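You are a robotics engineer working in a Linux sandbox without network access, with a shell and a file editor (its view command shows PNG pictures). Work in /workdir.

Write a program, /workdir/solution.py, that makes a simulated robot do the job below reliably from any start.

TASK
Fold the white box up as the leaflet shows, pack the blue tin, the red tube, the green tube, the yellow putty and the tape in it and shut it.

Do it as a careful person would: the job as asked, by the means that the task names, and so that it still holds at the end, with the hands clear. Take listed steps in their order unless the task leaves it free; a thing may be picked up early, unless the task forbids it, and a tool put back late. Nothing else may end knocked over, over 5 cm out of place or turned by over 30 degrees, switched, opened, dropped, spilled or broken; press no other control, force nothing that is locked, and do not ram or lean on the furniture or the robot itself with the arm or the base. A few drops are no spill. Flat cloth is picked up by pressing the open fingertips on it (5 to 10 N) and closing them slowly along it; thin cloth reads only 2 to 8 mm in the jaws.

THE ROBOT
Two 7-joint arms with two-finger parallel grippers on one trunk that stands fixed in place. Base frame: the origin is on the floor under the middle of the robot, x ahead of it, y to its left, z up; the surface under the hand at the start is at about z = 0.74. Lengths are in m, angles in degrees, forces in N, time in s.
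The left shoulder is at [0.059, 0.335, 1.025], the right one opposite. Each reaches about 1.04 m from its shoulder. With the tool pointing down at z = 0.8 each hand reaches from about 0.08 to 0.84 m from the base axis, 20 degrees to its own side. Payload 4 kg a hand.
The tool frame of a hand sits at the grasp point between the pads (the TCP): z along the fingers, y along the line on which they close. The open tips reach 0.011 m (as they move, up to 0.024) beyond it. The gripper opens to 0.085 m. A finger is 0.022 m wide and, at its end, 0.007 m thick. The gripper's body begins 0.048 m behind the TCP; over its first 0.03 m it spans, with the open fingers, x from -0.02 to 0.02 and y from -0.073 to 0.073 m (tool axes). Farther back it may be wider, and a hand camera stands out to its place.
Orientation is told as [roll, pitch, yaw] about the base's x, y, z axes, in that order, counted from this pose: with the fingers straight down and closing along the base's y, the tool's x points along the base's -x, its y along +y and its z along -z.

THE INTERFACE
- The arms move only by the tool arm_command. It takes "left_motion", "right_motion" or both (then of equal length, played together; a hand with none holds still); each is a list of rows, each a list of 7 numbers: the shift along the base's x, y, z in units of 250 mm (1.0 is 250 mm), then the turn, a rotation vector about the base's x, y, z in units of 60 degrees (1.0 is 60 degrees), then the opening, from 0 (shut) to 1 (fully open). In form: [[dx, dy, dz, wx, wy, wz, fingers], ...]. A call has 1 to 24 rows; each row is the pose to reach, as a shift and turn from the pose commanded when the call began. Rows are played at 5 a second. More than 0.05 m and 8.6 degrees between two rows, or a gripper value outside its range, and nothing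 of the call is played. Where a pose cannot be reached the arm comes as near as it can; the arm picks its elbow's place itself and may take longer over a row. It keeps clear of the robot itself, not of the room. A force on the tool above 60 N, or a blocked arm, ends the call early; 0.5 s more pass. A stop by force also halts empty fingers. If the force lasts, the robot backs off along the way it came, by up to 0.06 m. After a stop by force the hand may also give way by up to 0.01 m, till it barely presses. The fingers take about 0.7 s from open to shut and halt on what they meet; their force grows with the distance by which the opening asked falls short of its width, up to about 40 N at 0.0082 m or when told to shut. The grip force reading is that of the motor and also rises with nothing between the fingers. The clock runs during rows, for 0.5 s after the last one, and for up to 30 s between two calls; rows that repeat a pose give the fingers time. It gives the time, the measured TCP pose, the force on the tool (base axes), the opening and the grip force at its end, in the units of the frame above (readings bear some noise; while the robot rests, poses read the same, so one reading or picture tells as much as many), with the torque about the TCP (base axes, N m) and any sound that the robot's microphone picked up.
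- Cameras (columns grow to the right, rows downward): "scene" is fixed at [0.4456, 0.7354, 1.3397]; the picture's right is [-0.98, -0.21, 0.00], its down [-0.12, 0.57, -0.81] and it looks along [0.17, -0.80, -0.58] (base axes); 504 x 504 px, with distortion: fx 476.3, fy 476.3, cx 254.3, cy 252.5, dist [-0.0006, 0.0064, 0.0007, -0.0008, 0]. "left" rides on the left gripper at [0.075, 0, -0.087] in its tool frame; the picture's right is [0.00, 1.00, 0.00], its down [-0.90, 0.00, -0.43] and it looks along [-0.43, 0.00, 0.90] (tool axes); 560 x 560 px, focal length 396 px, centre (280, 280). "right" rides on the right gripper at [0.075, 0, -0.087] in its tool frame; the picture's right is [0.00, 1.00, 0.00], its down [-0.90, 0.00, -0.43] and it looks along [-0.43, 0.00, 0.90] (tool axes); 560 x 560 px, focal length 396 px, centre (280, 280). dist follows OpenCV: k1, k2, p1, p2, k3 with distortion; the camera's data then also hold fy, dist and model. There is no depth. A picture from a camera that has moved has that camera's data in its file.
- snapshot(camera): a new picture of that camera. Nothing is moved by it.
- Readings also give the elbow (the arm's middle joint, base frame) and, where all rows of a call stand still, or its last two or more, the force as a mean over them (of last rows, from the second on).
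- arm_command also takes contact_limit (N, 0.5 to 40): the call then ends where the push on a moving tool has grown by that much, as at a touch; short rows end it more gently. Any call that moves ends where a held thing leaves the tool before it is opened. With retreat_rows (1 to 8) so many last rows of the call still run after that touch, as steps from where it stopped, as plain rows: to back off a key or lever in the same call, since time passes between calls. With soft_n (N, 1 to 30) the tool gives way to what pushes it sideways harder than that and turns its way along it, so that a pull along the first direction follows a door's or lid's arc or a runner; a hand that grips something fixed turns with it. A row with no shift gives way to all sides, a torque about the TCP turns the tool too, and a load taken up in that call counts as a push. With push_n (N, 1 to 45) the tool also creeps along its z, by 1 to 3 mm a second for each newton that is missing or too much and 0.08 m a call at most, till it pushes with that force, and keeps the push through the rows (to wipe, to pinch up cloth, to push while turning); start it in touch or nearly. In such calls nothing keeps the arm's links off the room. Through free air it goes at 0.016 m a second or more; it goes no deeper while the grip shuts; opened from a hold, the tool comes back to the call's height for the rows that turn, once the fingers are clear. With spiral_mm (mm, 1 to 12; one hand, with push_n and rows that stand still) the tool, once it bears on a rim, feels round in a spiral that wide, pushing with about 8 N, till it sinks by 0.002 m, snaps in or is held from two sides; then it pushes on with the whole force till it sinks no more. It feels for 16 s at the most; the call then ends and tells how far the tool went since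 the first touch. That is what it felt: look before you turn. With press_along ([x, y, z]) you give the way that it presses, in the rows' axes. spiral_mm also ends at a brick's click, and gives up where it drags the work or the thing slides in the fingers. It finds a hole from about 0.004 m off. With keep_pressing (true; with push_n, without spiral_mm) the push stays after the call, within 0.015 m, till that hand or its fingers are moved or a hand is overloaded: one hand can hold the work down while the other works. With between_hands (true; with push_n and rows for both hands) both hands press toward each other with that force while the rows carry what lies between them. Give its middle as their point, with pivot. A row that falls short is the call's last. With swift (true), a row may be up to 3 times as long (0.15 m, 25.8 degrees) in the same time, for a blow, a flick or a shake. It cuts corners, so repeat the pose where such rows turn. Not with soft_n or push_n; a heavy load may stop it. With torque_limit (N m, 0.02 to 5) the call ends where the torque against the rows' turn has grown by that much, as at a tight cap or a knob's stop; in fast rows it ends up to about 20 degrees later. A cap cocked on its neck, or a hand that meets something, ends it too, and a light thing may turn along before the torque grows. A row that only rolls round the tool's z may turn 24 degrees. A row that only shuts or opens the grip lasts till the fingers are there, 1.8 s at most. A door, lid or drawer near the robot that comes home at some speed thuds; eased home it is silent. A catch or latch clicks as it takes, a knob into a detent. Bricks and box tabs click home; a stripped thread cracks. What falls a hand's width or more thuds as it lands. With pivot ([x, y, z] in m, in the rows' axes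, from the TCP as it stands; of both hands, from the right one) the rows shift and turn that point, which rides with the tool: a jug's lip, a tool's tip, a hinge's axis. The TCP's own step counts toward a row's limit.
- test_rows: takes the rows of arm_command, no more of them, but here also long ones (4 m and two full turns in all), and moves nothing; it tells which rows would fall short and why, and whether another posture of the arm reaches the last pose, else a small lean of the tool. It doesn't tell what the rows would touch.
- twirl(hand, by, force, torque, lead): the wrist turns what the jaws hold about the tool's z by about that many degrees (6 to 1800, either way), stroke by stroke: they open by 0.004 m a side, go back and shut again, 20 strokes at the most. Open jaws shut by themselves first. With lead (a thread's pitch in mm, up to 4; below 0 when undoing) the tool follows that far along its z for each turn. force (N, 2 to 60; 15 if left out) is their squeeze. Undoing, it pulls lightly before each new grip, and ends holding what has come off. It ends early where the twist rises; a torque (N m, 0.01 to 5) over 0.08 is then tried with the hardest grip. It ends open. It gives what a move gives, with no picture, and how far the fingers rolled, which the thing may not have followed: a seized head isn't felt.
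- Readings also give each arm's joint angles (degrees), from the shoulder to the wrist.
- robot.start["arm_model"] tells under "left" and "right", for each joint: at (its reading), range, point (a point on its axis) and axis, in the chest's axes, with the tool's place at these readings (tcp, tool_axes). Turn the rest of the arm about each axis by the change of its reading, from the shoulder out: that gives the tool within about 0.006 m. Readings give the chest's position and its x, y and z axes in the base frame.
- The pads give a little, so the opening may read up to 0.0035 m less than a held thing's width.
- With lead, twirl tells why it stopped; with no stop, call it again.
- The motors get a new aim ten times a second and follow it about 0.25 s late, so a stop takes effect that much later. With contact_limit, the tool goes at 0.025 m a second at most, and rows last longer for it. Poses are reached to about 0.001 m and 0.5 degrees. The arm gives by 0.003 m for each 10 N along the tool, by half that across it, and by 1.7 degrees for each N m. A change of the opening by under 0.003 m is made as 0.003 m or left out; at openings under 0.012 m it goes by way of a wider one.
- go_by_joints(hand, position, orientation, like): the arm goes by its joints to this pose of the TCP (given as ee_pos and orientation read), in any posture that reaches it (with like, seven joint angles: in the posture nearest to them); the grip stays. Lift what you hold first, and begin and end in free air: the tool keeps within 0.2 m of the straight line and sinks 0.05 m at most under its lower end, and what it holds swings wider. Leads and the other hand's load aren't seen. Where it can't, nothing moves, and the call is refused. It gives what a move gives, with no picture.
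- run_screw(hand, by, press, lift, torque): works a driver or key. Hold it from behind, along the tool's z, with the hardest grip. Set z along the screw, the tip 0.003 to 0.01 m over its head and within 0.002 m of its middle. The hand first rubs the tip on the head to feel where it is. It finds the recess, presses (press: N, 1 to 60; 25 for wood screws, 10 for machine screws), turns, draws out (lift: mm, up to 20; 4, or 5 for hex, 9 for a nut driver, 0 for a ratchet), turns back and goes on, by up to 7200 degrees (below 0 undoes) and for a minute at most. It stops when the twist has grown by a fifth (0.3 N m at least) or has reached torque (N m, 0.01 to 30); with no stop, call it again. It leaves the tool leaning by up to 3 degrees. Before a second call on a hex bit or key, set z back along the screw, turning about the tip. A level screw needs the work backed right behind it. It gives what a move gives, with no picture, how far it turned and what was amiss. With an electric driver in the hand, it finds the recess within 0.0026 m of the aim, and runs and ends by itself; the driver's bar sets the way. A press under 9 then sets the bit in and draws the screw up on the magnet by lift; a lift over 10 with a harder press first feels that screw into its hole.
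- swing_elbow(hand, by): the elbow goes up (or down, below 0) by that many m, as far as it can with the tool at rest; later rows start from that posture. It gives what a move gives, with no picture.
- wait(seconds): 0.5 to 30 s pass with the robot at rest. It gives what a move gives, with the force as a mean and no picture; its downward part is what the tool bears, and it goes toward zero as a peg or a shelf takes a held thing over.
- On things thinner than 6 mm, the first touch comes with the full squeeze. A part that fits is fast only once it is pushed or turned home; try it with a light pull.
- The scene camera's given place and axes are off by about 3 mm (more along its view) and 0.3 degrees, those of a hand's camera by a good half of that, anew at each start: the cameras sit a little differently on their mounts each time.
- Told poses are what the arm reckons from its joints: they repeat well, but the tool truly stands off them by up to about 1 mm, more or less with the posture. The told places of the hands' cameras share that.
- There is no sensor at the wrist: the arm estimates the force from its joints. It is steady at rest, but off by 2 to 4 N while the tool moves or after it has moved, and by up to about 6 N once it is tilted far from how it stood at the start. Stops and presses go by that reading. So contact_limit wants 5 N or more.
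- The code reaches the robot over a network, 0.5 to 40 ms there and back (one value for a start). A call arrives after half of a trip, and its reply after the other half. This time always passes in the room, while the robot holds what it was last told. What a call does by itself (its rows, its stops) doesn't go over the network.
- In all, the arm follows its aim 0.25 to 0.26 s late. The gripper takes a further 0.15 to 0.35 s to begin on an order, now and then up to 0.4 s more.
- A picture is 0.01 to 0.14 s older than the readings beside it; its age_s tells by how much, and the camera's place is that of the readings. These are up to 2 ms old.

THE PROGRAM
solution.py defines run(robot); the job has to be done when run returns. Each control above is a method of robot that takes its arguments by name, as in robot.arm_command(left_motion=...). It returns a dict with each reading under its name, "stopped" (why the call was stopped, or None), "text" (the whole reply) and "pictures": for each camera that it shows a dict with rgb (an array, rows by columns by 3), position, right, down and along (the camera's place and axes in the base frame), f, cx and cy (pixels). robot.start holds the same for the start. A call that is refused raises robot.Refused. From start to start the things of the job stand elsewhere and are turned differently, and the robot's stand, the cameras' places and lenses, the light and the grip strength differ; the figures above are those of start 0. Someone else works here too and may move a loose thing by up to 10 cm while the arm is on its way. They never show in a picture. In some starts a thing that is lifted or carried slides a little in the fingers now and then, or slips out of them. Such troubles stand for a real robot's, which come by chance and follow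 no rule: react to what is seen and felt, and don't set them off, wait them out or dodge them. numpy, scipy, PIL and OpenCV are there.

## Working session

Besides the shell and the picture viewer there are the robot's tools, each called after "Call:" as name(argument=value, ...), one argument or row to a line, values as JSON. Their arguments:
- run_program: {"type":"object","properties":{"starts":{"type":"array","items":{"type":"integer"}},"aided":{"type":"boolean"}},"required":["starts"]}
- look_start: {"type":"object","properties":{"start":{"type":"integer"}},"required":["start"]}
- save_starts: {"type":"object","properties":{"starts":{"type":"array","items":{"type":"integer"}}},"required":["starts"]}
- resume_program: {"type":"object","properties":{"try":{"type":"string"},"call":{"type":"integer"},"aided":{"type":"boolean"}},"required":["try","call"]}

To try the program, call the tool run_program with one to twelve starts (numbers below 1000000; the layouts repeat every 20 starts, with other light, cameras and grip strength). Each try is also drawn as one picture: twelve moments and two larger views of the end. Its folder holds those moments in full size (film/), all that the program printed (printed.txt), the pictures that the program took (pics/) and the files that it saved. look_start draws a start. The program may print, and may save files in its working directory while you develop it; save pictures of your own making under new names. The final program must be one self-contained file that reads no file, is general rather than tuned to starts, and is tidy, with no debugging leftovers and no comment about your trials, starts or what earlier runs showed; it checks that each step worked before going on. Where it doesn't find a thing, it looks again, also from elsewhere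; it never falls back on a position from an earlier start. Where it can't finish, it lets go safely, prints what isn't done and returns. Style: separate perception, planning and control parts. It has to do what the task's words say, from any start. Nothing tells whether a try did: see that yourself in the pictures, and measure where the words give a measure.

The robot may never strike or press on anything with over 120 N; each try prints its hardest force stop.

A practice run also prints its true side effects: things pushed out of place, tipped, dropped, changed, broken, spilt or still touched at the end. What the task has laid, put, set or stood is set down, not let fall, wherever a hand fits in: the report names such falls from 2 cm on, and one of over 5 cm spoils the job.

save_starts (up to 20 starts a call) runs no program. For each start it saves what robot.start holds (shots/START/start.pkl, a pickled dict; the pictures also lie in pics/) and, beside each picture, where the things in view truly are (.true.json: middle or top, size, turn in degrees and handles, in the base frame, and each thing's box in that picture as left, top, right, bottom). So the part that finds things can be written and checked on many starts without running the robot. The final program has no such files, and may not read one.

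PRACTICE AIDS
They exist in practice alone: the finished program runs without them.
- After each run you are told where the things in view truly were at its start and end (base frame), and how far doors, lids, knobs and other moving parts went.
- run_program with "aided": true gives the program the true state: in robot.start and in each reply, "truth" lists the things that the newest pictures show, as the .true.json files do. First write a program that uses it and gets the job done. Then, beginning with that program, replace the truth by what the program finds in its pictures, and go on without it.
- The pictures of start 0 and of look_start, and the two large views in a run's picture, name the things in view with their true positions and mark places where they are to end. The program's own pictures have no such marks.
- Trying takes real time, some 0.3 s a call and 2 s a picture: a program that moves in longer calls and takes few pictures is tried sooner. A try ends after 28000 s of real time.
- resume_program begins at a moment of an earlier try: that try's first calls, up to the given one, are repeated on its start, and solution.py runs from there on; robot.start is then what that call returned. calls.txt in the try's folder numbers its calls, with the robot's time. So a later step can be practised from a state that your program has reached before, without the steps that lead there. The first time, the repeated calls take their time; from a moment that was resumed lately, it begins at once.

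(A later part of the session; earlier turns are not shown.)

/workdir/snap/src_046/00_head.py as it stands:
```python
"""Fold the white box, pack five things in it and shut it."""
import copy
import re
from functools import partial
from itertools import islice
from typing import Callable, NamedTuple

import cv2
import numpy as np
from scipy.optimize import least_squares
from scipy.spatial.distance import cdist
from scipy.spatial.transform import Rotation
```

```bash
cd /workdir && wc -l src/*.py && cat src/00_head.py src/10_geometry.py
```

```text
   15 src/00_head.py
  232 src/10_geometry.py
  322 src/20_perception.py
  381 src/30_planning.py
  164 src/40_control.py
  531 src/50_job.py
 1645 total
"""Fold the white box, pack five things in it and shut it."""
import copy
import re
from contextlib import suppress
from functools import partial
from itertools import islice
from typing import Callable, NamedTuple

import cv2
import numpy as np
from scipy.optimize import least_squares
from scipy.spatial.distance import cdist
from scipy.spatial.transform import Rotation


# ======================================================================================
# Geometry.  Lengths are in mm and angles in degrees; z is the height over the table.
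# ======================================================================================

TABLE_Z = 740.0
CARD = 1.5
HANDS = ('left', 'right')
UP = np.array([0.0, 0.0, 1.0])
FULL_OPENING = 85.0
TIP_REACH = 24.0
WRIST_BACK = 333.5
SIDE = {'left': 1, 'right': -1}
AWAY = {'left': 180.0, 'right': -180.0}
OTHER = {'left': 'right', 'right': 'left'}


def unit(vector):
    vector = np.asarray(vector, float)
    return vector / np.linalg.norm(vector)


def turn(axis, angle):
    return cv2.Rodrigues(unit(axis) * np.radians(angle))[0]


def heading(angle):
    return np.array([np.cos(np.radians(angle)), np.sin(np.radians(angle))])


def wrapped(angle, period=360.0):
    return (angle + period / 2) % period - period / 2


class Pose(NamedTuple):
    """A hand: the place of its shut fingertips, its yaw, the way its body leans, its opening."""
    x: float
    y: float
    z: float
    yaw: float = 0.0
    lean_x: float = 0.0
    lean_y: float = 0.0
    opening: float = 0.0

    @property
    def tip(self):
        return np.array(self[:3])

    @property
    def axes(self):
        lean = Rotation.from_rotvec([-self.lean_y, self.lean_x, 0.0], degrees=True).as_matrix()
        return lean @ turn(UP, self.yaw) @ np.diag([-1.0, 1.0, -1.0])

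    def at(self, tip):
        return Pose(*tip, *self[3:])

    def shifted(self, shift):
        return self.at(self.tip + shift)

    def raised(self, z):
        return self._replace(z=z)

    def opened(self, opening):
        return self._replace(opening=opening)


def tip_setback(opening):
    """How far the fingertips draw back as the jaws open."""
    return 56.9 - np.sqrt(57.15 ** 2 - (opening / 2 - 5.7) ** 2)


def finger_points(pose):
    """Points on the edges of both fingers, measured from the pose's tip."""
    section = [(0.0, s) for s in range(0, 40, 2)] + [(4.5, 0.0)] + [(11.5, s) for s in range(6, 40, 2)]
    local = [(x, side * (pose.opening / 2 + y), -s - tip_setback(pose.opening))
             for y, s in section for x in (-11.0, 11.0) for side in (-1, 1)]
    return np.array(local) @ pose.axes.T


def hand_points(pose):
    """Points on the outside of the hand above its fingers, in the room."""
    wide = pose.opening / 2
    section = [(14, 33 + 0.9 * wide, 52), (20, 49 + 0.55 * wide, 75), (20, 63 + 0.2 * wide, 100), (35, 35, 80)]
    local = [(x * a, y * b, -s) for x, y, s in section for a in (-1, 1) for b in (-1, 1)]
    local += [(x, y, -98) for x in (-65, 60, 97) for y in (-25, 0, 25)]
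    return np.array(local) @ pose.axes.T + pose.tip


class Panel(NamedTuple):
    """A stiff piece of the blank, in the flat blank's own frame (u across, v toward the lid)."""
    parent: str
    hinge: tuple
    outward: tuple
    outline: list


def _strip(v0, v1, half0, half1=None):
    half1 = half1 or half0
    return [(-half0, v0), (half0, v0), (half1, v1), (-half1, v1)]


def _panels():
    panels = {
        'base': Panel('', (0, 0), (0, 0), _strip(-75.7, 75.8, 81.2)),
        'front wall': Panel('base', (0, -75.7), (0, -1), _strip(-75.7, -124.1, 82.0)),
        'wall top': Panel('front wall', (0, -124.1), (0, -1), _strip(-124.1, -130.0, 80.0)),
        'inner wall': Panel('wall top', (0, -130.0), (0, -1), _strip(-130.0, -178.0, 78.5, 76.0)),
        'back wall': Panel('base', (0, 75.8), (0, 1), _strip(75.8, 124.3, 82.0)),
        'lid': Panel('back wall', (0, 124.3), (0, 1), _strip(124.3, 266.6, 77.1)),
        'flap': Panel('lid', (0, 266.6), (0, 1), _strip(266.6, 307.0, 71.0, 61.0)),
    }
    for name, s in (('near', 1), ('far', -1)):
        def sided(points):
            return [(s * u, v) for u, v in points]
        panels[name + ' side'] = Panel('base', (s * 81.2, 0), (s, 0), sided(
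            [(81.2, -72.7), (130, -72.7), (130, 72.7), (81.2, 72.7)]))
        panels[name + ' front ear'] = Panel(name + ' side', (s * 106, -72.7), (0, -1), sided(
            [(83.5, -72.7), (128, -72.7), (128, -113.7), (118, -132.7), (83.5, -132.7)]))
        panels[name + ' back ear'] = Panel(name + ' side', (s * 106, 72.7), (0, 1), sided(
            [(83.5, 72.7), (128, 72.7), (128, 108), (118, 127), (83.5, 127)]))
        panels[name + ' wing'] = Panel('lid', (s * 77.1, 195), (s, 0), sided(
            [(77.1, 130), (89, 134), (102, 146), (112, 161), (118, 174), (118, 244), (77.1, 259.5)]))
    return panels


PANELS = _panels()


class Box:
    """Where the box lies and how far each of its creases is folded."""

    def __init__(self, x, y, yaw, folds=None):
        self.x, self.y, self.yaw = x, y, yaw
        self.folds = {name: 0.0 for name in PANELS if name != 'base'} | (folds or {})
        self._frames = {'base': (turn(UP, yaw), np.array([x, y, CARD / 2]))}

    def folded(self, folds):
        return Box(self.x, self.y, self.yaw, self.folds | folds)

    def frame(self, name='base'):
        """Rotation and shift that take a panel's flat (u, v, 0) to its place in the room."""
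        if name not in self._frames:
            panel = PANELS[name]
            rotation, shift = self.frame(panel.parent)
            hinge = np.array([*panel.hinge, 0.0])
            fold = turn([panel.outward[1], -panel.outward[0], 0.0], self.folds[name])
            self._frames[name] = rotation @ fold, shift + rotation @ (hinge - fold @ hinge)
        return self._frames[name]

    def point(self, u, v, name='base'):
        rotation, shift = self.frame(name)
        return rotation @ [u, v, 0.0] + shift

    def outline(self, name):
        rotation, shift = self.frame(name)
        return np.array(PANELS[name].outline) @ rotation[:, :2].T + shift

    def footprint(self, names=PANELS):
        return [self.outline(name)[:, :2] for name in names]

    def way(self, u, v):
        return turn(UP, self.yaw) @ [u, v, 0.0]

    def local(self, point):
        return turn(UP, -self.yaw) @ (np.asarray(point) - [self.x, self.y, 0.0])

    def pose(self, u, v, z, yaw=0.0, lean=(0.0, 0.0), opening=0.0):
        """A hand's pose in the box's frame; at yaw 0 the jaws close along v."""
        x, y, _ = self.point(u, v)
        return Pose(x, y, z, yaw + wrapped(self.yaw - 180), *self.way(*lean)[:2], opening)


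def _block(length, width, height):
    return np.array([(x * (length / 2 - a), y * (width / 2 - b), height / 2 + z * (height / 2 - c))
                     for x in (-1, 1) for y in (-1, 1) for z in (-1, 1) for a, b, c in 2.0 - 2.0 * np.eye(3)])


def _ring(diameter, height):
    return np.array([(*heading(angle) * diameter / 2, z) for angle in range(0, 360, 15) for z in (0, height)])


def _tube_colours():
    """The cap and the upper half of the band of a tube that lies with its cap toward +x."""
    sections = [(43.5, 5.5, 11, 5.5, 360), (17, 10.5, 9.8, 8, 181), (-1, 11, 8.4, 8, 181)]
    return np.array([(x, wide * cos, z + high * sin)
                     for x, wide, z, high, arc in sections for cos, sin in map(heading, range(0, arc, 30))])


class Kind(NamedTuple):
    """A thing to pack: its size, the turn that leaves it the same, its coloured part, and that colour against the table's."""
    length: float
    width: float
    period: float
    shape: np.ndarray
    yellow: tuple
    red: tuple


THINGS = {
    'blue tin': Kind(74, 50, 180, _block(74, 50, 18), (-3.0, -0.33), (-1.0, -0.05)),
    'red tube': Kind(88, 28, 360, _tube_colours(), (0.1, 3.0), (0.55, 3.0)),
    'green tube': Kind(88, 28, 360, _tube_colours(), (-0.1, 1.0), (-2.0, -0.24)),
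    'yellow putty': Kind(44, 32, 180, _block(44, 32, 17), (0.42, 3.0), (-0.05, 0.17)),
    'tape': Kind(46, 46, 1, _ring(46, 18), (-0.45, 0.03), (0.19, 0.75)),
}


class Thing(NamedTuple):
    """Where a thing lies; z is the height of what it rests on."""
    name: str
    x: float
    y: float
    yaw: float
    z: float = 0.0

    @property
    def kind(self):
        return THINGS[self.name]

    def placed(self, points):
        return points @ turn(UP, self.yaw).T + [self.x, self.y, self.z]

    def underside(self, margin=0.0):
        """Points all over the thing's underside."""
        spots = np.mgrid[-1:1:7j, -1:1:5j, 0:0:1j].reshape(3, -1).T
        if self.name == 'tape':
            spots /= np.maximum(np.linalg.norm(spots, axis=1, keepdims=True), 1)
        return self.placed(spots * (np.array([self.kind.length, self.kind.width, 0]) / 2 + margin))

    def footprint(self):
        return cv2.convexHull(self.underside()[:, :2].astype(np.float32))[:, 0]
```

```bash
cd /workdir && cat src/20_perception.py
```

```text
# ======================================================================================
# Perception
# ======================================================================================

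MAP_ORIGIN = np.array([100.0, -760.0])
MAP_SIZE = np.array([880.0, 1520.0])
CARD_YELLOW = -0.18
EVIDENCE = 150.0
MOUNT_SPREAD = np.array([2.0, 2.0, 2.0, 0.2, 0.2, 0.2])


def colour_channels(rgb):
    """Yellowness, redness and lightness, as logarithms so that shade cancels out of the first two."""
    red, green, blue = np.moveaxis(np.log(rgb + 6), -1, 0)
    return np.dstack([(red + green) / 2 - blue, red - green, (red + green + blue) / 3])


def table_colour(picture):
    """The table's colour to this camera: that of the yellower of the large bright areas."""
    colours = colour_channels(cv2.blur(picture['rgb'].astype(np.float32), (5, 5))).reshape(-1, 3)
    colours = colours[colours[:, 2] > np.percentile(colours[:, 2], 90) - 0.7]
    return np.median(colours[np.abs(colours[:, 0] - np.percentile(colours[:, 0], 80)) < 0.06], axis=0)


def card_likeness(yellow, light, darkest):
    """From 1 for white card to -1 for the table or the floor."""
    return np.where(light > darkest, np.clip(2 * yellow / CARD_YELLOW - 1, -1, 1), -1)


class View:
    """A picture from a hand with open jaws, and its camera's place in the working frame."""

    def __init__(self, picture, flip, table, camera):
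        self.camera = camera
        self.position = np.array(picture['position']) * flip * 1000 - UP * TABLE_Z
        self.axes = np.array([picture[name] for name in ('right', 'down', 'along')]) * flip
        self.lens = np.array([[picture['f'], 0, picture['cx'] - 0.5], [0, picture['f'], picture['cy'] - 0.5], [0, 0, 1]])
        rgb = cv2.GaussianBlur(picture['rgb'].astype(np.float32), (0, 0), 0.9)
        self.colour = (colour_channels(rgb) - table).astype(np.float32)
        warm = rgb[..., :2].mean(axis=2) + 6
        self.white = ((rgb[..., 2] + 6 - warm * np.exp(-table[0])) / np.exp(table[2])).astype(np.float32)
        row, column = np.indices(rgb.shape[:2])
        x, y = (column - picture['cx']) / picture['f'], (row - picture['cy']) / picture['f']
        fingers = (y > 0.11) & (np.abs(x) > 0.31 + 0.5 * np.maximum(y - 0.32, 0)) | (y > 0.6)
        self.clear = (~fingers).astype(np.float32)
        self.card = card_likeness(self.colour[..., 0], self.colour[..., 2], -1.1) * self.clear

    def remounted(self, error):
        """The view with the camera shifted (mm) and turned (degrees) in its own axes."""
        view = copy.copy(self)
        view.position = self.position + error[:3] @ self.axes
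        view.axes = cv2.Rodrigues(np.radians(error[3:]))[0] @ self.axes
        return view

    def mirrored(self):
        view = copy.copy(self)
        view.position, view.axes = self.position * [1, -1, 1], self.axes * [1, -1, 1]
        return view

    def pixels(self, points):
        rays = (points - self.position) @ (self.lens @ self.axes).T
        return rays[..., :2] / rays[..., 2:]

    def shadow(self, points):
        """The places on the table that the points hide."""
        return self.position[:2] + (points - self.position)[:, :2] * (
            self.position[2] / (self.position[2] - points[:, 2:]))

    def from_above(self, cell):
        """Maps of the table's plane (columns along x, rows along y): colour, and what was in sight."""
        plane = np.array([[cell, 0, 0], [0, cell, 0], [*MAP_ORIGIN, 0] - self.position]).T
        size = tuple(int(n) for n in MAP_SIZE / cell)
        colour, clear = (cv2.warpPerspective(image, self.lens @ self.axes @ plane, size,
                                             flags=cv2.WARP_INVERSE_MAP | cv2.INTER_LINEAR)
                         for image in (self.colour, self.clear))
        return *np.moveaxis(colour, -1, 0), clear > 0.99


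def sample(image, pixels):
    pixels = pixels.astype(np.float32)
    flat = pixels.reshape(len(pixels), -1, 2)
    return cv2.remap(image, flat[..., 0], flat[..., 1], cv2.INTER_LINEAR).reshape(pixels.shape[:-1])


def drawn(polygons, shape):
    """A mask of the polygons."""
    mask = np.zeros(shape, np.uint8)
    for polygon in polygons:
        cv2.fillPoly(mask, [np.round(np.asarray(polygon) * 16).astype(np.int32)], 1, shift=4)
    return mask


def distances(mask):
    return cv2.distanceTransform((mask == 0).astype(np.uint8), cv2.DIST_L2, 5)


def grown(mask, radius):
    return distances(mask) <= radius


def mapped(polygons):
    """A map of polygons on the table."""
    return drawn([polygon - MAP_ORIGIN for polygon in polygons], MAP_SIZE[::-1].astype(int))


# ---- the table

def bare_table(view, cell):
    yellow, red, light, seen = view.from_above(cell)
    return seen & (np.abs(yellow) < 0.09) & (np.abs(red) < 0.06) & (light > -0.65)


def table_edge(views):
    """The x at which the dark floor gives way to the table, or None."""
    votes = 0
    for view in views:
        _, _, light, seen = view.from_above(1)
        floor, table = seen & (light < -0.65), bare_table(view, 1)
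        votes = votes + (floor[:, :-8] & table[:, 8:]).sum(axis=0)
    if votes.max() < 80:
        return None
    peak = np.argmax(votes)
    around = np.arange(max(peak - 10, 0), peak + 11)
    return MAP_ORIGIN[0] + 4 + np.average(around, weights=votes[around])


def taken_ground(views, box, things):
    """A map of all that is not known to be table, leaving out the box and the things."""
    free = np.any([bare_table(view, 1) for view in views], axis=0)
    free |= grown(mapped(box.footprint()), 8) | grown(mapped([thing.footprint() for thing in things]), 16)
    return cv2.morphologyEx((~free).astype(np.uint8), cv2.MORPH_OPEN, np.ones((7, 7)))


# ---- the box

def rough_box(views, box, yaws):
    """The place and yaw at which the box's outline best covers what is white."""
    cell, half = 4, 85
    whites = []
    for view in views:
        yellow, _, light, seen = view.from_above(cell)
        whites.append(card_likeness(yellow, light, -0.65) * seen.astype(np.float32))
    best = (-np.inf, box)
    for yaw in yaws:
        turned, score = Box(box.x, box.y, yaw, box.folds), 0
        for view, white in zip(views, whites):
            inside = drawn([(view.shadow(turned.outline(name)) - [box.x, box.y]) / cell + half for name in PANELS],
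                           (2 * half + 1, 2 * half + 1))
            pattern = 2 * inside.astype(np.float32) - grown(inside, 6)
            score = score + cv2.filter2D(white, -1, pattern, borderType=cv2.BORDER_CONSTANT)
        _, top, _, where = cv2.minMaxLoc(score)
        if top > best[0]:
            best = (top, Box(*MAP_ORIGIN + cell * np.array(where), yaw, box.folds))
    return best[1]


def _rim_points():
    """For each panel, points along its outline (u, v, 0), the outline's direction and the way out."""
    rims = {}
    for name, panel in PANELS.items():
        corners = np.array([(*corner, 0.0) for corner in panel.outline])
        rows = []
        for a, b in zip(corners, np.roll(corners, -1, axis=0)):
            along = unit(b - a)
            out = np.cross(along, UP) * np.sign(np.cross(along, UP) @ (a - corners.mean(axis=0)))
            count = int(np.linalg.norm(b - a) / 6)
            rows += [(a + (b - a) * k / count, along, out) for k in range(1, count)]
        rims[name] = np.array(rows)
    return rims


RIMS = _rim_points()


def rim(box, view):
    """The rim points of the panels, on the face that is turned to the camera, with their directions."""
    parts = []
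    for name in PANELS:
        rotation, shift = box.frame(name)
        part = RIMS[name] @ rotation.T
        part[:, 0] += shift + rotation[:, 2] * np.sign((view.position - shift) @ rotation[:, 2]) * CARD / 2
        parts.append(part)
    return np.moveaxis(np.concatenate(parts), 1, 0)


def rim_pixels(box, view):
    """The rim points in the picture, with the directions along the rim and out of the panel."""
    points, along, out = rim(box, view)
    pixels = view.pixels(points)
    along = view.pixels(points + along) - pixels
    along /= np.linalg.norm(along, axis=1, keepdims=True)
    across = along[:, ::-1] * [1, -1]
    return pixels, along, across * np.sign(np.sum(across * (view.pixels(points + out) - pixels), axis=1))[:, None]


def silhouette(box, view):
    return drawn([view.pixels(box.outline(name)) for name in PANELS], view.white.shape)


def outline_matches(box, view, reach):
    """Rim points on the box's silhouette, and where within reach the white really ends."""
    pixels, along, out = rim_pixels(box, view)
    covered = silhouette(box, view).astype(np.float32)
    probe = pixels[:, None] + out[:, None] * np.array([-4.0, 3.5, 7.0, -reach - 3.0, reach + 3.0])[:, None]
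    cover = sample(covered, probe)
    chosen = np.flatnonzero((cover[:, 0] > 0.5) & (cover[:, 1:3].max(axis=1) < 0.5)
                            & (sample(view.clear, probe).min(axis=1) > 0.99))
    if not len(chosen):
        return chosen, np.zeros((0, 2)), np.zeros((0, 2)), np.zeros(0, bool)
    offsets = np.arange(-reach - 2, reach + 2.25, 0.25)
    lines = pixels[chosen, None] + out[chosen, None] * offsets[:, None]
    profile = np.mean([sample(view.white, lines + along[chosen, None] * side) for side in range(-3, 4)], axis=0)
    fall = profile[:, :-16] - profile[:, 16:]
    peak = fall.max(axis=1, keepdims=True)
    near = (np.abs(offsets[8:-8] - offsets[8:-8][fall.argmax(axis=1), None]) < 3) * np.maximum(fall - 0.6 * peak, 1e-9)
    offset = (near * offsets[8:-8]).sum(axis=1) / near.sum(axis=1)
    return chosen, pixels[chosen] + out[chosen] * offset[:, None], out[chosen], peak[:, 0] > 0.04


def fit_box(views, box, cameras=()):
    """Fits the box's place, and the mounts of the named cameras, to the silhouettes.

    Gives the box, the mounts' errors and the share of the silhouette that was found in its place.
    """
    start = np.array([box.x, box.y, box.yaw, *np.zeros(6 * len(cameras))])
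    spread = np.array([1e3] * 3 + list(MOUNT_SPREAD) * len(cameras))

    def unpacked(values):
        errors = dict(zip(cameras, values[3:].reshape(-1, 6)))
        return (Box(*values[:3], box.folds), errors,
                [view.remounted(errors[view.camera]) if errors else view for view in views])

    def misses(values, matches):
        trial, _, seen = unpacked(values)
        return np.concatenate([np.sum((view.pixels(rim(trial, view)[0][chosen]) - ends) * out, axis=1)[found]
                               for view, (chosen, ends, out, found) in zip(seen, matches)])

    values = start
    for reach in (10, 5, 3):
        trial, _, seen = unpacked(values)
        matches = [outline_matches(trial, view, reach) for view in seen]
        values = least_squares(lambda v: np.r_[misses(v, matches), (v - start) / spread], values, loss='cauchy',
                               f_scale=reach / 3, x_scale='jac', max_nfev=8).x
    share = np.sum(np.abs(misses(values, matches)) < 2) / max(sum(len(match[0]) for match in matches), 100)
    return *unpacked(values)[:2], share


def card_covered(box, views):
    """How many more pixels of card than of anything else lie in the box's silhouettes."""
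    return sum(np.vdot(view.card, silhouette(box, view)) for view in views)


def refolded(views, box, ranges):
    """The box with the one fold changed that the silhouettes speak most against, or None if all agree."""
    best = (EVIDENCE, None)
    for name, angles in ranges.items():
        trials = [box.folded({name: angle}) for angle in angles]
        covered = np.array([card_covered(trial, views) for trial in trials])
        gain = covered.max() - covered[np.abs(angles - box.folds[name]) <= 4].max()
        if gain > best[0]:
            best = (gain, trials[covered.argmax()])
    return best[1]


def find_box(views, box, folds):
    """The box, folded as far on its way to the given folds as the views show, or None."""
    ranges = {name: np.linspace(angle, box.folds[name], 25) for name, angle in folds.items() if angle > box.folds[name] + 6}
    trials = []
    for k in (0, 12, 24) if ranges else (0,):
        trial = box.folded(folds | {name: angles[k] for name, angles in ranges.items()})
        trial, _, share = fit_box(views, rough_box(views, trial, box.yaw + np.arange(-24, 25, 4)))
        trials.append((card_covered(trial, views) - EVIDENCE * (k > 0), share, trial))
    _, share, box = max(trials, key=lambda trial: trial[0])
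    for _ in range(2 * len(ranges)):
        other = refolded(views, box, ranges)
        if not other:
            break
        box, _, share = fit_box(views, other)
    return box if share > 0.4 else None


# ---- the things

DIRECTIONS = np.array([heading(angle) for angle in range(0, 360, 10)]).T


def blobs(view, kind):
    """Of each whole patch of the thing's colour and of about its size, its reach in all directions."""
    yellow, red, light, seen = view.from_above(1)
    match = seen & (light > -2.0) & (yellow > kind.yellow[0]) & (yellow < kind.yellow[1])
    match &= (red > kind.red[0]) & (red < kind.red[1])
    match = cv2.morphologyEx(match.astype(np.uint8), cv2.MORPH_OPEN, np.ones((3, 3)))
    count, labels = cv2.connectedComponents(grown(match, 9).astype(np.uint8))
    hidden = grown(~seen, 3)
    rows, columns = np.nonzero(match)
    for label in range(1, count):
        own = labels[rows, columns] == label
        if own.sum() > 200 and not hidden[rows[own], columns[own]].any():
            yield ((np.c_[columns[own], rows[own]] + MAP_ORIGIN) @ DIRECTIONS).max(axis=0) + 0.5


def find_thing(views, name, z=0.0):
    """The thing, resting at height z, that best explains a patch of its colour, or None."""
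    best = (None, 1.4)
    for view in views:
        for reach in blobs(view, THINGS[name]):
            def misses(values):
                thing = Thing(name, *values, z)
                excess = (view.shadow(thing.placed(thing.kind.shape)) @ DIRECTIONS).max(axis=0) - reach
                return excess - np.clip(excess.mean(), -0.5, 1.5)

            middle = np.array([*DIRECTIONS @ reach * 2 / len(reach), 0.0])
            middle = view.position + (middle - view.position) * (1 - (z + 10) / view.position[2])
            yaws = sorted(range(0, 360, 20), key=lambda yaw: np.std(np.add(*misses([*middle[:2], yaw]).reshape(2, -1))))
            for yaw in yaws[:4]:
                fit = least_squares(misses, [*middle[:2], yaw], max_nfev=12)
                misfit = np.sqrt(np.mean(fit.fun ** 2))
                if misfit < best[1]:
                    best = (Thing(name, *fit.x, z), misfit)
    return best[0]
```

```bash
cd /workdir && cat src/30_planning.py src/40_control.py
```

```text
# ======================================================================================
# Planning
# ======================================================================================

def fold_path(box, name, place, hand, depth, first, last, floor=1.5, end=None, scoop=False):
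    """Poses in which the fingers push a panel round its crease, from one angle to another.

    place is a point (u, v) on the crease, and end the outermost panel that goes along.  The
    fingers' leading corner runs depth inside the free edge; while that edge is low they
    rise from the floor with it.  With scoop, the pad of the outer finger does the pushing.
    """
    panel = PANELS[name]
    rotation, _ = box.frame(panel.parent)
    hinge, outward, onward = box.point(*place, panel.parent), rotation @ [*panel.outward, 0.0], rotation @ UP
    plane = np.array([outward, onward])
    edge = max((box.outline(end or name) - hinge) @ plane.T, key=np.linalg.norm)
    length = np.linalg.norm(edge)
    points = finger_points(hand)
    if scoop:
        points = points[points @ hand.axes[:, 1] * (hand.axes[:, 1] @ outward) > 0]
    tips = points[points @ hand.axes[:, 2] > -tip_setback(hand.opening) - 0.1]
    lying = onward[2] > 0.5
    corner = (tips[np.argmin(tips @ outward)] if lying else tips.mean(axis=0)) @ plane.T @ plane
    poses = []
    for angle in steps(first, last, 350 / length):
        cos, sin = heading(angle)
        along, ahead = outward * cos + onward * sin, onward * cos - outward * sin
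        on_panel = (points - corner) @ along <= depth - 2
        lead = ((points - corner) @ ahead)[on_panel].max() + CARD / 2
        tip = hinge + along * (length - depth) - ahead * lead - corner
        risen = 0.7 * max(length * sin - edge[1], 0.0) if lying and floor > 0 and angle < 60 else 0.0
        low = floor + risen - tip[2] - points[:, 2].min()
        poses.append(hand.at(tip + hand.axes[:, 2] * max(low, 0.0) / hand.axes[2, 2]))
    return poses


def outside(box, name, pose):
    """The pose moved away from the panel, so that the fingers can sink past its edge."""
    panel = PANELS[name]
    rotation, _ = box.frame(panel.parent)
    away, margin = (-rotation @ UP, 16.0) if name.endswith('ear') else (rotation @ [*panel.outward, 0.0], 8.0)
    away = unit(away * [1, 1, 0])
    overlap = (box.outline(name) @ away).max() - ((finger_points(pose) + pose.tip) @ away).min()
    return pose.shifted(away * max(overlap + margin, 0.0))


def tip_path(box, name, grip, hand, angles):
    """Poses in which a leaning finger lifts the near side's edge (at v = grip) round a flap's crease."""
    panel = PANELS[name]
    hinge = box.point(*panel.hinge)
    axis = np.cross(UP, box.way(*panel.outward))
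    edge = box.point(130.0, grip)
    poses = []
    for angle in angles:
        tilt = turn(axis, angle)
        touch = hinge + tilt @ (edge - hinge)
        inward = hand.axes[:, 0] * -np.sign(hand.axes[:, 0] @ box.way(1, 0))
        poses.append(hand.at(touch - inward * 11.0 + hand.axes[:, 2] * 6.8 / inward[2]))
    return poses


def pad_at(pose, side, point):
    """The pose moved so that the pad's tip of the finger on that side is at the point."""
    across = pose.axes[:, 1] * np.sign(pose.axes[:, 1] @ side)
    return pose.at(point - across * pose.opening / 2 + pose.axes[:, 2] * tip_setback(pose.opening))


def inner_wall_point(box, front, bend, depth, u=0.0):
    """A point on the inner wall's outer face, with the front wall up and the rest bent over."""
    top = np.interp(bend, (20, 45, 95, 155, 180), (2, 10, 18, 20, 50))
    box = box.folded({'front wall': front, 'wall top': top, 'inner wall': bend - top})
    return box.point(u, -178 + depth, 'inner wall') - box.frame('inner wall')[0] @ UP * CARD / 2


def roll_path(box, stations, depth):
    """The outer finger rolls the front wall's top over.  Stations: front, bend, lean, opening."""
    return [pad_at(box.pose(0, 0, 0, 180, (0, lean), opening), box.way(0, -1),
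                   inner_wall_point(box, front, bend, depth))
            for front, bend, lean, opening in between(stations)]


def behind_front(box, front):
    """The open hand astride the front wall's bent top, with its outer fingertip against the wall."""
    box = box.folded({'front wall': front})
    spot = box.point(-42, -112, 'front wall') - box.frame('front wall')[0] @ UP * CARD / 2
    return pad_at(box.pose(0, 0, 0, 180, (-8, -38), 80), box.way(0, -1), spot)


def tuck_path(box, stations, depth):
    """The outer finger backs the upright front wall while the other one presses the inner wall down.

    Stations: the inner wall's bend, and the hand's lean along u and v.
    """
    wall = box.folded({'front wall': 90}).point(-42, -112, 'front wall') - box.way(0, CARD / 2)
    poses = []
    for bend, *lean in between(stations):
        pose = box.pose(0, 0, 0, 180, lean)
        point = inner_wall_point(box, 90, bend, depth, -42)
        inward = pose.axes[:, 1] * np.sign(pose.axes[:, 1] @ box.way(0, 1))
        poses.append(pad_at(pose.opened((point - wall) @ box.way(0, 1) / (inward @ box.way(0, 1))), inward, point))
    return poses


def against(box, name, u, v, hand):
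    """The hand's pose with its fingers against the panel's outer face, their tips over (u, v)."""
    rotation, _ = box.frame(name)
    along, inward = rotation @ [*PANELS[name].outward, 0.0], rotation @ UP
    spot = box.point(u, v, name)
    points = finger_points(hand)
    on_panel = points @ along <= ((box.outline(name) - spot) @ along).max()
    return hand.at(spot - inward * ((points[on_panel] @ inward).max() + CARD / 2))


def behind_lid(box, back, lid, reach, lean):
    """The shut fingers against the lid's outer face, so far from its hinge."""
    hand = box.pose(0, 0, 0, -180, (0, lean))
    return against(box.folded({'back wall': back, 'lid': lid}), 'lid', 0, 124.3 + reach, hand)


def astride_hinge(box, lid, opening=62.0):
    """The open hand with one pad behind the back wall and the other fingertip on the lid."""
    slope = heading(90 - lid)
    drop = 13.0
    reach = np.sqrt(opening ** 2 - (drop * slope[0]) ** 2) - drop * slope[1]
    lean = np.degrees(np.arctan2(drop + reach * slope[1], reach * slope[0]))
    behind = box.folded({'back wall': 90}).point(0, 124.3 - drop + CARD / 2, 'back wall') + box.way(0, CARD / 2)
    return pad_at(box.pose(0, 0, 0, -180, (0, lean), opening), box.way(0, 1), behind)


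def on_flap(box, lid, flap, reach):
    """The shut fingers with their leading edge on the flap's outer face."""
    box = box.folded({'back wall': 90, 'lid': lid, 'flap': flap})
    hand = box.pose(0, 0, 0, 270, (0, -22))
    leading = hand.axes[:, 0] * np.sign(hand.axes[:, 0] @ box.way(0, 1)) * 11.0
    return hand.at(box.point(0, 266.6 + reach, 'flap') - box.frame('flap')[0] @ UP * CARD / 2 - leading)


def between(stations, size=8.0):
    """The rows of a table with rows put in between, so that no value jumps by more than size."""
    rows = [np.array(stations[0], float)]
    for station in stations[1:]:
        count = int(np.ceil(np.abs(station - rows[-1]).max() / size))
        rows += list(np.linspace(rows[-1], station, count + 1)[1:])
    return rows


def steps(first, last, size=8.0):
    return np.linspace(first, last, int(np.ceil(abs(last - first) / size)) + 1)


# ---- reach

def stretch(hand, pose):
    """The distance from the shoulder to the wrist."""
    return np.linalg.norm(pose.tip - pose.axes[:, 2] * WRIST_BACK - [59, 335 * SIDE[hand], 285])


def wrist_turn(hand, pose):
    """The last joint's angle, roughly, while the elbow is up."""
    return 177 - pose.yaw * SIDE[hand] + np.degrees(np.arctan2(pose.y * SIDE[hand] - 335, pose.x - 59))


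def lean_under(box):
    """The lean of a hand that reaches under the overhanging edge, with its wrist clear of the trunk."""
    return min(np.degrees(np.arcsin((box.point(148, 0)[0] - 105) / WRIST_BACK)), 20.0), 0.0


def in_reach(hand, pose):
    return 270 < stretch(hand, pose) < 712 and -125 < wrist_turn(hand, pose) < 170 and pose.yaw * SIDE[hand] < 275


def reaching(hand, pose, reach=700):
    """The pose, leaning toward the shoulder as far as it must to be in reach."""
    toward = unit([59 - pose.x, 335 * SIDE[hand] - pose.y]) * 2
    for _ in range(25):
        if stretch(hand, pose) > reach:
            pose = pose._replace(lean_x=pose.lean_x + toward[0], lean_y=pose.lean_y + toward[1])
    return pose


# ---- looking

class Station(NamedTuple):
    """A place from which the left hand's camera sees much of the table; the right hand's is opposite."""
    x: float
    y: float
    z: float
    yaw: float
    lean: float

    def pose(self, hand):
        return Pose(self.x, self.y * SIDE[hand], self.z, self.yaw * SIDE[hand], self.lean, 0, FULL_OPENING)


STATIONS = [Station(470, 260, 330, 0, -12), Station(440, 260, 300, 180, 0), Station(470, 430, 330, 22, -12),
            Station(440, 430, 300, 180, 0), Station(540, 160, 300, 0, -20), Station(440, 160, 300, 180, 0)]


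def viewpoints(box, turned):
    """For each hand, a pose over its half of the box; turned round, the cameras' errors show."""
    v = [box.local(corner)[1] for name in PANELS for corner in box.outline(name)]
    middle = (min(v) + max(v)) / 2
    yaw, way = (0, -1) if turned else (180, 1)
    poses = {'left': box.pose(0, middle - 95, 0, yaw, (4 * way, 0), FULL_OPENING),
             'right': box.pose(-25 * way, middle + 95, 0, -yaw, (0, 0), FULL_OPENING)}
    return {hand: pose._replace(yaw=pose.yaw + SIDE[hand] * max(wrist_turn(hand, pose) - 168, 0))
            for hand, pose in poses.items()}


# ---- sliding the blank

CORNERS = {'left': (-89, -146), 'right': (-80.5, 278)}
DRAG_SPOTS = {'left': (-10, -100), 'right': (-10, 225)}


def on_the_way(box, goal, share):
    return Box(box.x + share * (goal.x - box.x), box.y + share * (goal.y - box.y),
               box.yaw + share * wrapped(goal.yaw - box.yaw), box.folds)


def plan_slide(box, goal):
    """The next stage on the blank's way, and for each hand the height of what it bears on and its path.

    A hand pushes in a corner of the far edge if its end of the blank is to come nearer.  Else it
    drags that end by friction, and then the blank lags behind the finger.
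    """
    shifts = {hand: goal.point(*spot) - box.point(*spot) for hand, spot in DRAG_SPOTS.items()}
    inward, along = on_the_way(box, goal, 0.5).frame()[0].T[:2]
    dragging = [hand for hand, shift in shifts.items() if shift @ inward < 0.4 * abs(shift @ along) - 3]
    stage = on_the_way(box, goal, min([1.0] + [100 / np.linalg.norm(shifts[hand]) for hand in dragging]))
    plan = {}
    for hand in HANDS:
        u, v = DRAG_SPOTS[hand] if hand in dragging else CORNERS[hand]
        shift = stage.point(u, v) - box.point(u, v)
        slip = 0.4 * shift + 6 * unit(shift) if hand in dragging else box.way(5, 0)
        first = -slip / 2 if hand in dragging else -slip
        path = [on_the_way(box, stage, share).pose(u, v, 0, AWAY[hand]).shifted(first + share * slip)
                for share in np.linspace(0, 1, 7)]
        lean = max((reaching(hand, pose)[4:6] for pose in path), key=np.linalg.norm)
        plan[hand] = CARD if hand in dragging else 0.0, [Pose(*pose[:4], *lean) for pose in path]
    return stage, plan


# ---- picking and placing

SLOTS = {'blue tin': (18, -35), 'red tube': (22, 17), 'green tube': (22, 55), 'yellow putty': (-49, 39), 'tape': (-47, -21)}


class Grip(NamedTuple):
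    """How a hand holds a thing: its turn against the thing, and its lean in the thing's frame."""
    hand: str
    turn: float
    lean: tuple = (0, 0)

    def width(self, thing):
        if 'tube' in thing.name:
            return 21.0
        return thing.kind.length if self.turn % 180 == 90 else thing.kind.width

    def pose(self, thing, gap=0.0):
        """The hand at the thing, with so much gap on either side of it."""
        width, middle = self.width(thing), 130 * SIDE[self.hand]
        x, y, _ = thing.placed(np.array([16.0 if 'tube' in thing.name else 0.0, 0, 0]))
        lean = turn(UP, thing.yaw)[:2, :2] @ self.lean
        pose = Pose(x, y, 0, middle + wrapped(thing.yaw + self.turn - middle), *lean, width)
        low = finger_points(pose.opened(width - 3))[:, 2].min()
        return pose.raised(thing.z + 4 - low).opened(min(width + 2 * gap, FULL_OPENING))


class Carry(NamedTuple):
    """A way to take a thing to its goal; gap is the room between each open jaw and the thing."""
    thing: Thing
    goal: Thing
    grip: Grip
    gap: float


def grips(thing, turns, leaning):
    """For each hand and turn, the most upright grip that reaches the thing."""
    leans = [(along, across) for along in (0, 9, -9, 18, -18, 28, -28) for across in (0, 7, -7)] if leaning else [(0, 0)]
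    for hand in HANDS:
        for spin in turns:
            options = (Grip(hand, spin, tuple(turn(UP, spin)[:2, :2] @ lean)) for lean in leans)
            yield from islice((grip for grip in options if in_reach(hand, grip.pose(thing).shifted(UP * 30))), 1)


def box_points(box):
    return np.vstack([RIMS[name][:, 0] @ box.frame(name)[0].T + box.frame(name)[1] for name in PANELS])


def room_for(pose, room, box):
    """Whether the fingers keep off whatever lies around, and the hand off the box."""
    fingers = finger_points(pose) + pose.tip
    return (sample(room, fingers[fingers[:, 2] < 26, :2] - MAP_ORIGIN).min() > 2
            and cdist(hand_points(pose), box_points(box)).min() > 10)


def plan_carry(thing, goals, turns, leaning, room, box, suits=lambda hand, pose: True):
    """A way to the first of the goals that can be reached with the hand in a pose that suits, or None."""
    ways_round = [thing._replace(yaw=yaw) for yaw in (0, 30, -30, 60, -60, 90)] if thing.name == 'tape' else [thing]
    options = []
    for start in ways_round:
        for grip in grips(start, turns, leaning):
            options += [(start, grip, gap) for gap in (12, 8, 5) if room_for(grip.pose(start, gap), room, box)][:1]
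    options.sort(key=lambda option: (np.hypot(*option[1].lean) // 4, option[2] < 8, -SIDE[option[1].hand] * thing.y,
                                     abs(option[1].pose(option[0]).yaw - 160 * SIDE[option[1].hand])))
    for start, grip, gap in options:
        for goal in goals:
            if in_reach(grip.hand, grip.pose(goal).shifted(UP * 60)) and suits(grip.hand, grip.pose(goal)):
                return Carry(start, goal, grip, gap)
    return None


def refined(carry, thing):
    """The plan fitted to where the thing is seen now, or None if that is elsewhere."""
    spin = wrapped(thing.yaw - carry.thing.yaw, thing.kind.period)
    if np.hypot(thing.x - carry.thing.x, thing.y - carry.thing.y) > 4 or abs(spin) > 6:
        return None
    return carry._replace(thing=thing._replace(yaw=carry.thing.yaw + spin))


def plan_packing(thing, room, box):
    """A way to the thing's place in the box, or None.  The tubes' caps point away from the robot."""
    x, y, _ = box.point(*SLOTS[thing.name])
    goals = [Thing(thing.name, x, y, box.yaw - spin, CARD) for spin in ((180,) if 'tube' in thing.name else (180, 0))]
    turns = (90, 270) if thing.name == 'blue tin' else (0, 180)
    return plan_carry(thing, goals, turns, False, room, box,
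                      lambda hand, pose: 75 < pose.yaw * SIDE[hand] < 195)


def carry_path(carry, box):
    """Poses that take the thing low over the table, round behind the raised lid, and over the box's walls."""
    start, end = carry.grip.pose(carry.thing), carry.grip.pose(carry.goal)
    corners = [start.tip, end.tip]
    first, last = box.local(start.tip), box.local(end.tip)
    if box.folds['back wall'] > 10 and first[1] > 130 > last[1]:
        u = -163 if 'tube' in carry.thing.name else -150
        corners[1:1] = [box.point(u, first[1]), box.point(u, max(last[1], 90))]
    places = np.array(between([corner[:2] for corner in corners], 20))
    load = (carry.thing.underside() - start.tip) @ start.axes
    walls = box_points(box)
    poses = [reaching(carry.grip.hand, Pose(*place, start.z + 30, *rest, start.opening), 712).raised(start.z)
             for place, rest in zip(places, np.linspace(start[3:6], end[3:6], len(places)))]
    rises = []
    for pose in poses:
        points = np.vstack([load @ pose.axes.T + pose.tip, finger_points(pose)[::8] + pose.tip, hand_points(pose)])
        over = cdist(points[:, :2], walls[:, :2]) < 22
        rises.append(np.max((walls[:, 2] + 9 - points[:, 2:])[over], initial=30.0))
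    return [pose.shifted(UP * max(rises[max(k - 1, 0):k + 2])) for k, pose in enumerate(poses)]


def work_zone(box, flat, tray):
    """A map of the table that the box and the fingers will pass over."""
    way = [cv2.convexHull(np.vstack(on_the_way(box, flat, share).footprint()).astype(np.float32))[:, 0]
           for share in np.linspace(0, 1, 12)]
    scoops = [np.array([stand.point(u, v)[:2] for u, v in _strip(0, end, 25)]) for stand, end in ((flat, -235), (tray, 365))]
    folding = flat.footprint() + tray.footprint(['base', 'lid', 'far wing', 'flap']) + scoops
    return (grown(mapped(way), 8) | grown(mapped(folding), 32)).astype(np.uint8)


def parking_places(thing, room, zone, edge):
    """Free places for the thing within easy reach, the nearest first."""
    radius = np.hypot(thing.kind.length, thing.kind.width) / 2
    spots = np.array([(x, y) for x in np.arange(edge + 70, 780, 12) for y in np.arange(-560, 561, 12)])
    free = (sample(room, spots - MAP_ORIGIN) > radius + 16) & (np.hypot(spots[:, 0] - 59, abs(spots[:, 1]) - 335) < 670)
    spots = sorted(spots[free], key=lambda spot: np.hypot(spot[0] - thing.x, spot[1] - thing.y))
    yaw = 0.0 if thing.name == 'tape' else thing.yaw - np.clip(wrapped(thing.yaw, thing.kind.period), -120, 120)
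    places = (Thing(thing.name, x, y, yaw) for x, y in spots)
    return list(islice((place for place in places if not lies_in(place, zone, 10)), 150))


def lies_in(thing, zone, margin=0.0):
    return sample(zone, thing.underside(margin)[:, :2] - MAP_ORIGIN).any()


def lies_in_box(thing, box):
    """Whether the thing lies inside the walls, out of the way of the lid's wings and flap."""
    u, v, _ = np.array([box.local(point) for point in thing.underside()]).T
    return np.abs(u).max() < 76 and -66 < v.min() and v.max() < 78


# ======================================================================================
# Control
# ======================================================================================

FAST, STEADY, SLOW = 40.0, 12.0, 5.0
ARM_STIFFNESS = 2.7


class Trouble(Exception):
    """A step did not work."""


class Arms:
    """Moves the hands.  With mirror set, left and right are swapped for all callers."""

    def __init__(self, robot):
        self.robot = robot
        self.reply = robot.start
        self.flip = np.ones(3)
        self.heard = ''
        self.carrying = None
        self.aim = {hand: self.measured(hand) for hand in HANDS}

    def mirror(self):
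        self.flip = self.flip * [1, -1, 1]
        self.aim = {hand: Pose(p.x, -p.y, p.z, -p.yaw, p.lean_x, -p.lean_y, p.opening)
                    for hand, p in zip(HANDS, (self.aim['right'], self.aim['left']))}

    def real(self, hand):
        return hand if self.flip[1] > 0 else HANDS[1 - HANDS.index(hand)]

    def _call(self, control, **arguments):
        try:
            self.reply = getattr(self.robot, control)(**arguments)
        except self.robot.Refused as refusal:
            raise Trouble(f'the robot refused a move ({refusal})') from refusal
        self.heard += self.reply['text']

    def _reading(self, hand, name):
        return np.array(self.reply[f'{self.real(hand)}_{name}'])

    def force(self, hand):
        return self._reading(hand, 'contact_force') * self.flip

    def width(self, hand):
        return float(self._reading(hand, 'width')) * 1000

    def measured(self, hand):
        spin = Rotation.from_euler('xyz', self._reading(hand, 'orientation'), degrees=True).as_matrix()
        spin = spin * np.outer(self.flip, self.flip)
        back = spin[:, 2]
        lean = back[:2] / max(np.hypot(*back[:2]), 1e-9) * np.degrees(np.arccos(min(back[2], 1.0)))
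        level = Rotation.from_rotvec([lean[1], -lean[0], 0.0], degrees=True).as_matrix() @ spin
        middle = 125 if hand == 'left' else -125
        yaw = middle + wrapped(np.degrees(np.arctan2(level[1, 0], level[0, 0])) - middle)
        tip = self._reading(hand, 'ee_pos') * self.flip * 1000 - UP * TABLE_Z - back * TIP_REACH
        return Pose(*tip, yaw, *lean, min(self.width(hand), FULL_OPENING))

    def _row(self, hand, pose):
        start = self.aim[hand]
        shift = pose.tip - start.tip - (pose.axes - start.axes)[:, 2] * TIP_REACH
        spin = Rotation.from_matrix(pose.axes @ start.axes.T).as_rotvec(degrees=True)
        return [float(value) for value in (*shift * self.flip / 250, *spin * self.flip * self.flip[1] / 60,
                                           np.clip(pose.opening / FULL_OPENING, 0, 1))]

    def _rows(self, paths, speed):
        """Cuts the hands' paths into rows that are played together."""
        rows, now = [], dict(self.aim)
        for k in range(max(map(len, paths.values()))):
            goal = {hand: path[min(k, len(path) - 1)] for hand, path in paths.items()}
            steps = {hand: np.subtract(goal[hand], now[hand]) for hand in goal}
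            count = max(max(np.linalg.norm(s[:3]) / speed, np.linalg.norm(s[3:6]) / min(8.0, speed / 2), 1)
                        for s in steps.values())
            count = int(np.ceil(count - 1e-6))
            rows += [{hand: Pose(*(now[hand] + steps[hand] * i / count)) for hand in goal}
                     for i in range(1, count + 1)]
            now.update(goal)
        return rows

    def move(self, speed=FAST, **paths):
        """Takes the named hands through their poses, at so many mm a row."""
        paths = {hand: [path] if isinstance(path, Pose) else path for hand, path in paths.items()}
        rows = self._rows(paths, speed)
        while rows:
            count = int(np.ceil(len(rows) / np.ceil(len(rows) / 24)))
            resting = dict(self.aim)
            halted = self._play(rows[:count])
            if halted is None:
                rows = rows[count:]
            else:
                rest = [resting | row for row in rows[halted:]]
                rows = self._rows({hand: [row[hand] for row in rest] for hand in HANDS}, speed)

    def feel(self, hand, pose, limit):
        """Moves a hand gently to the pose, or as far as it can before it pushes with that force."""
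        self._play(self._rows({hand: [pose]}, SLOW), contact_limit=limit)
        return np.linalg.norm(self.aim[hand].tip - pose.tip)

    def _play(self, rows, **options):
        """One call.  Gives the row to go on from if card merely slid off the fingers."""
        motions = {self.real(hand) + '_motion': [self._row(hand, row[hand]) for row in rows]
                   for hand in rows[0]}
        self._call('arm_command', **motions, **options)
        self.aim.update(rows[-1])
        why = self.reply['stopped']
        if why or 'out of reach' in self.reply['text']:
            for hand in HANDS if why else rows[0]:
                self.aim[hand] = self.measured(hand).opened(self.aim[hand].opening)
            row = re.search(r'row (\d+).*held thing left', why or '')
            if row and not self.carrying:
                return min(int(row.group(1)), len(rows)) - 1
            if row or not (why and options):
                raise Trouble(why or 'a pose is out of reach')
        return None

    def jaws(self, hand, opening):
        self.move(**{hand: [self.aim[hand].opened(opening)] * 3})

    def raise_elbow(self, hand):
        self._call('swing_elbow', hand=self.real(hand), by=0.15)

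    def untwist(self, hand, pose):
        """Takes a hand through free air to the pose, with its arm in the posture that all the work needs."""
        spin = pose.axes @ np.diag([-1.0, 1.0, -1.0]) * np.outer(self.flip, self.flip)
        position = (pose.tip - pose.axes[:, 2] * TIP_REACH + UP * TABLE_Z) * self.flip / 1000
        self._call('go_by_joints', hand=self.real(hand), position=position.tolist(),
                   orientation=Rotation.from_matrix(spin).as_euler('xyz', degrees=True).tolist(),
                   like=[0, 10, -12, 92, 3, 74, float(wrist_turn(hand, pose))])
        self.aim[hand] = pose.opened(self.aim[hand].opening)

    def wait(self, seconds):
        self._call('wait', seconds=seconds)

    def press(self, hand, pose, force, surface=CARD):
        """Sets the fingertips on the surface under the pose and pushes with about that force."""
        touch = pose.raised(surface - finger_points(pose)[:, 2].min())
        self.move(STEADY, **{hand: touch.shifted(UP * 4)})
        free = self.force(hand)[2]
        self.move(3.0, **{hand: touch.shifted(-UP * force / ARM_STIFFNESS)})
        missing = force - (self.force(hand)[2] - free)
        if abs(missing) > 0.25 * force:
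            self.move(3.0, **{hand: self.aim[hand].shifted(-UP * np.clip(missing / ARM_STIFFNESS, -5, 5))})


class Eyes:
    """Takes pictures with the hand cameras, whose colours and mounts it gets to know."""

    def __init__(self, arms):
        self.arms = arms
        self.table = {}
        self.mounts = {camera: np.zeros(6) for camera in HANDS}

    def view(self, hand):
        camera = self.arms.real(hand)
        picture = self.arms.robot.snapshot(camera=camera)['pictures'][camera]
        if camera not in self.table:
            self.table[camera] = table_colour(picture)
        return View(picture, self.arms.flip, self.table[camera], camera).remounted(self.mounts[camera])

    def views(self):
        self.arms.wait(0.5)
        return [self.view(hand) for hand in HANDS]
```

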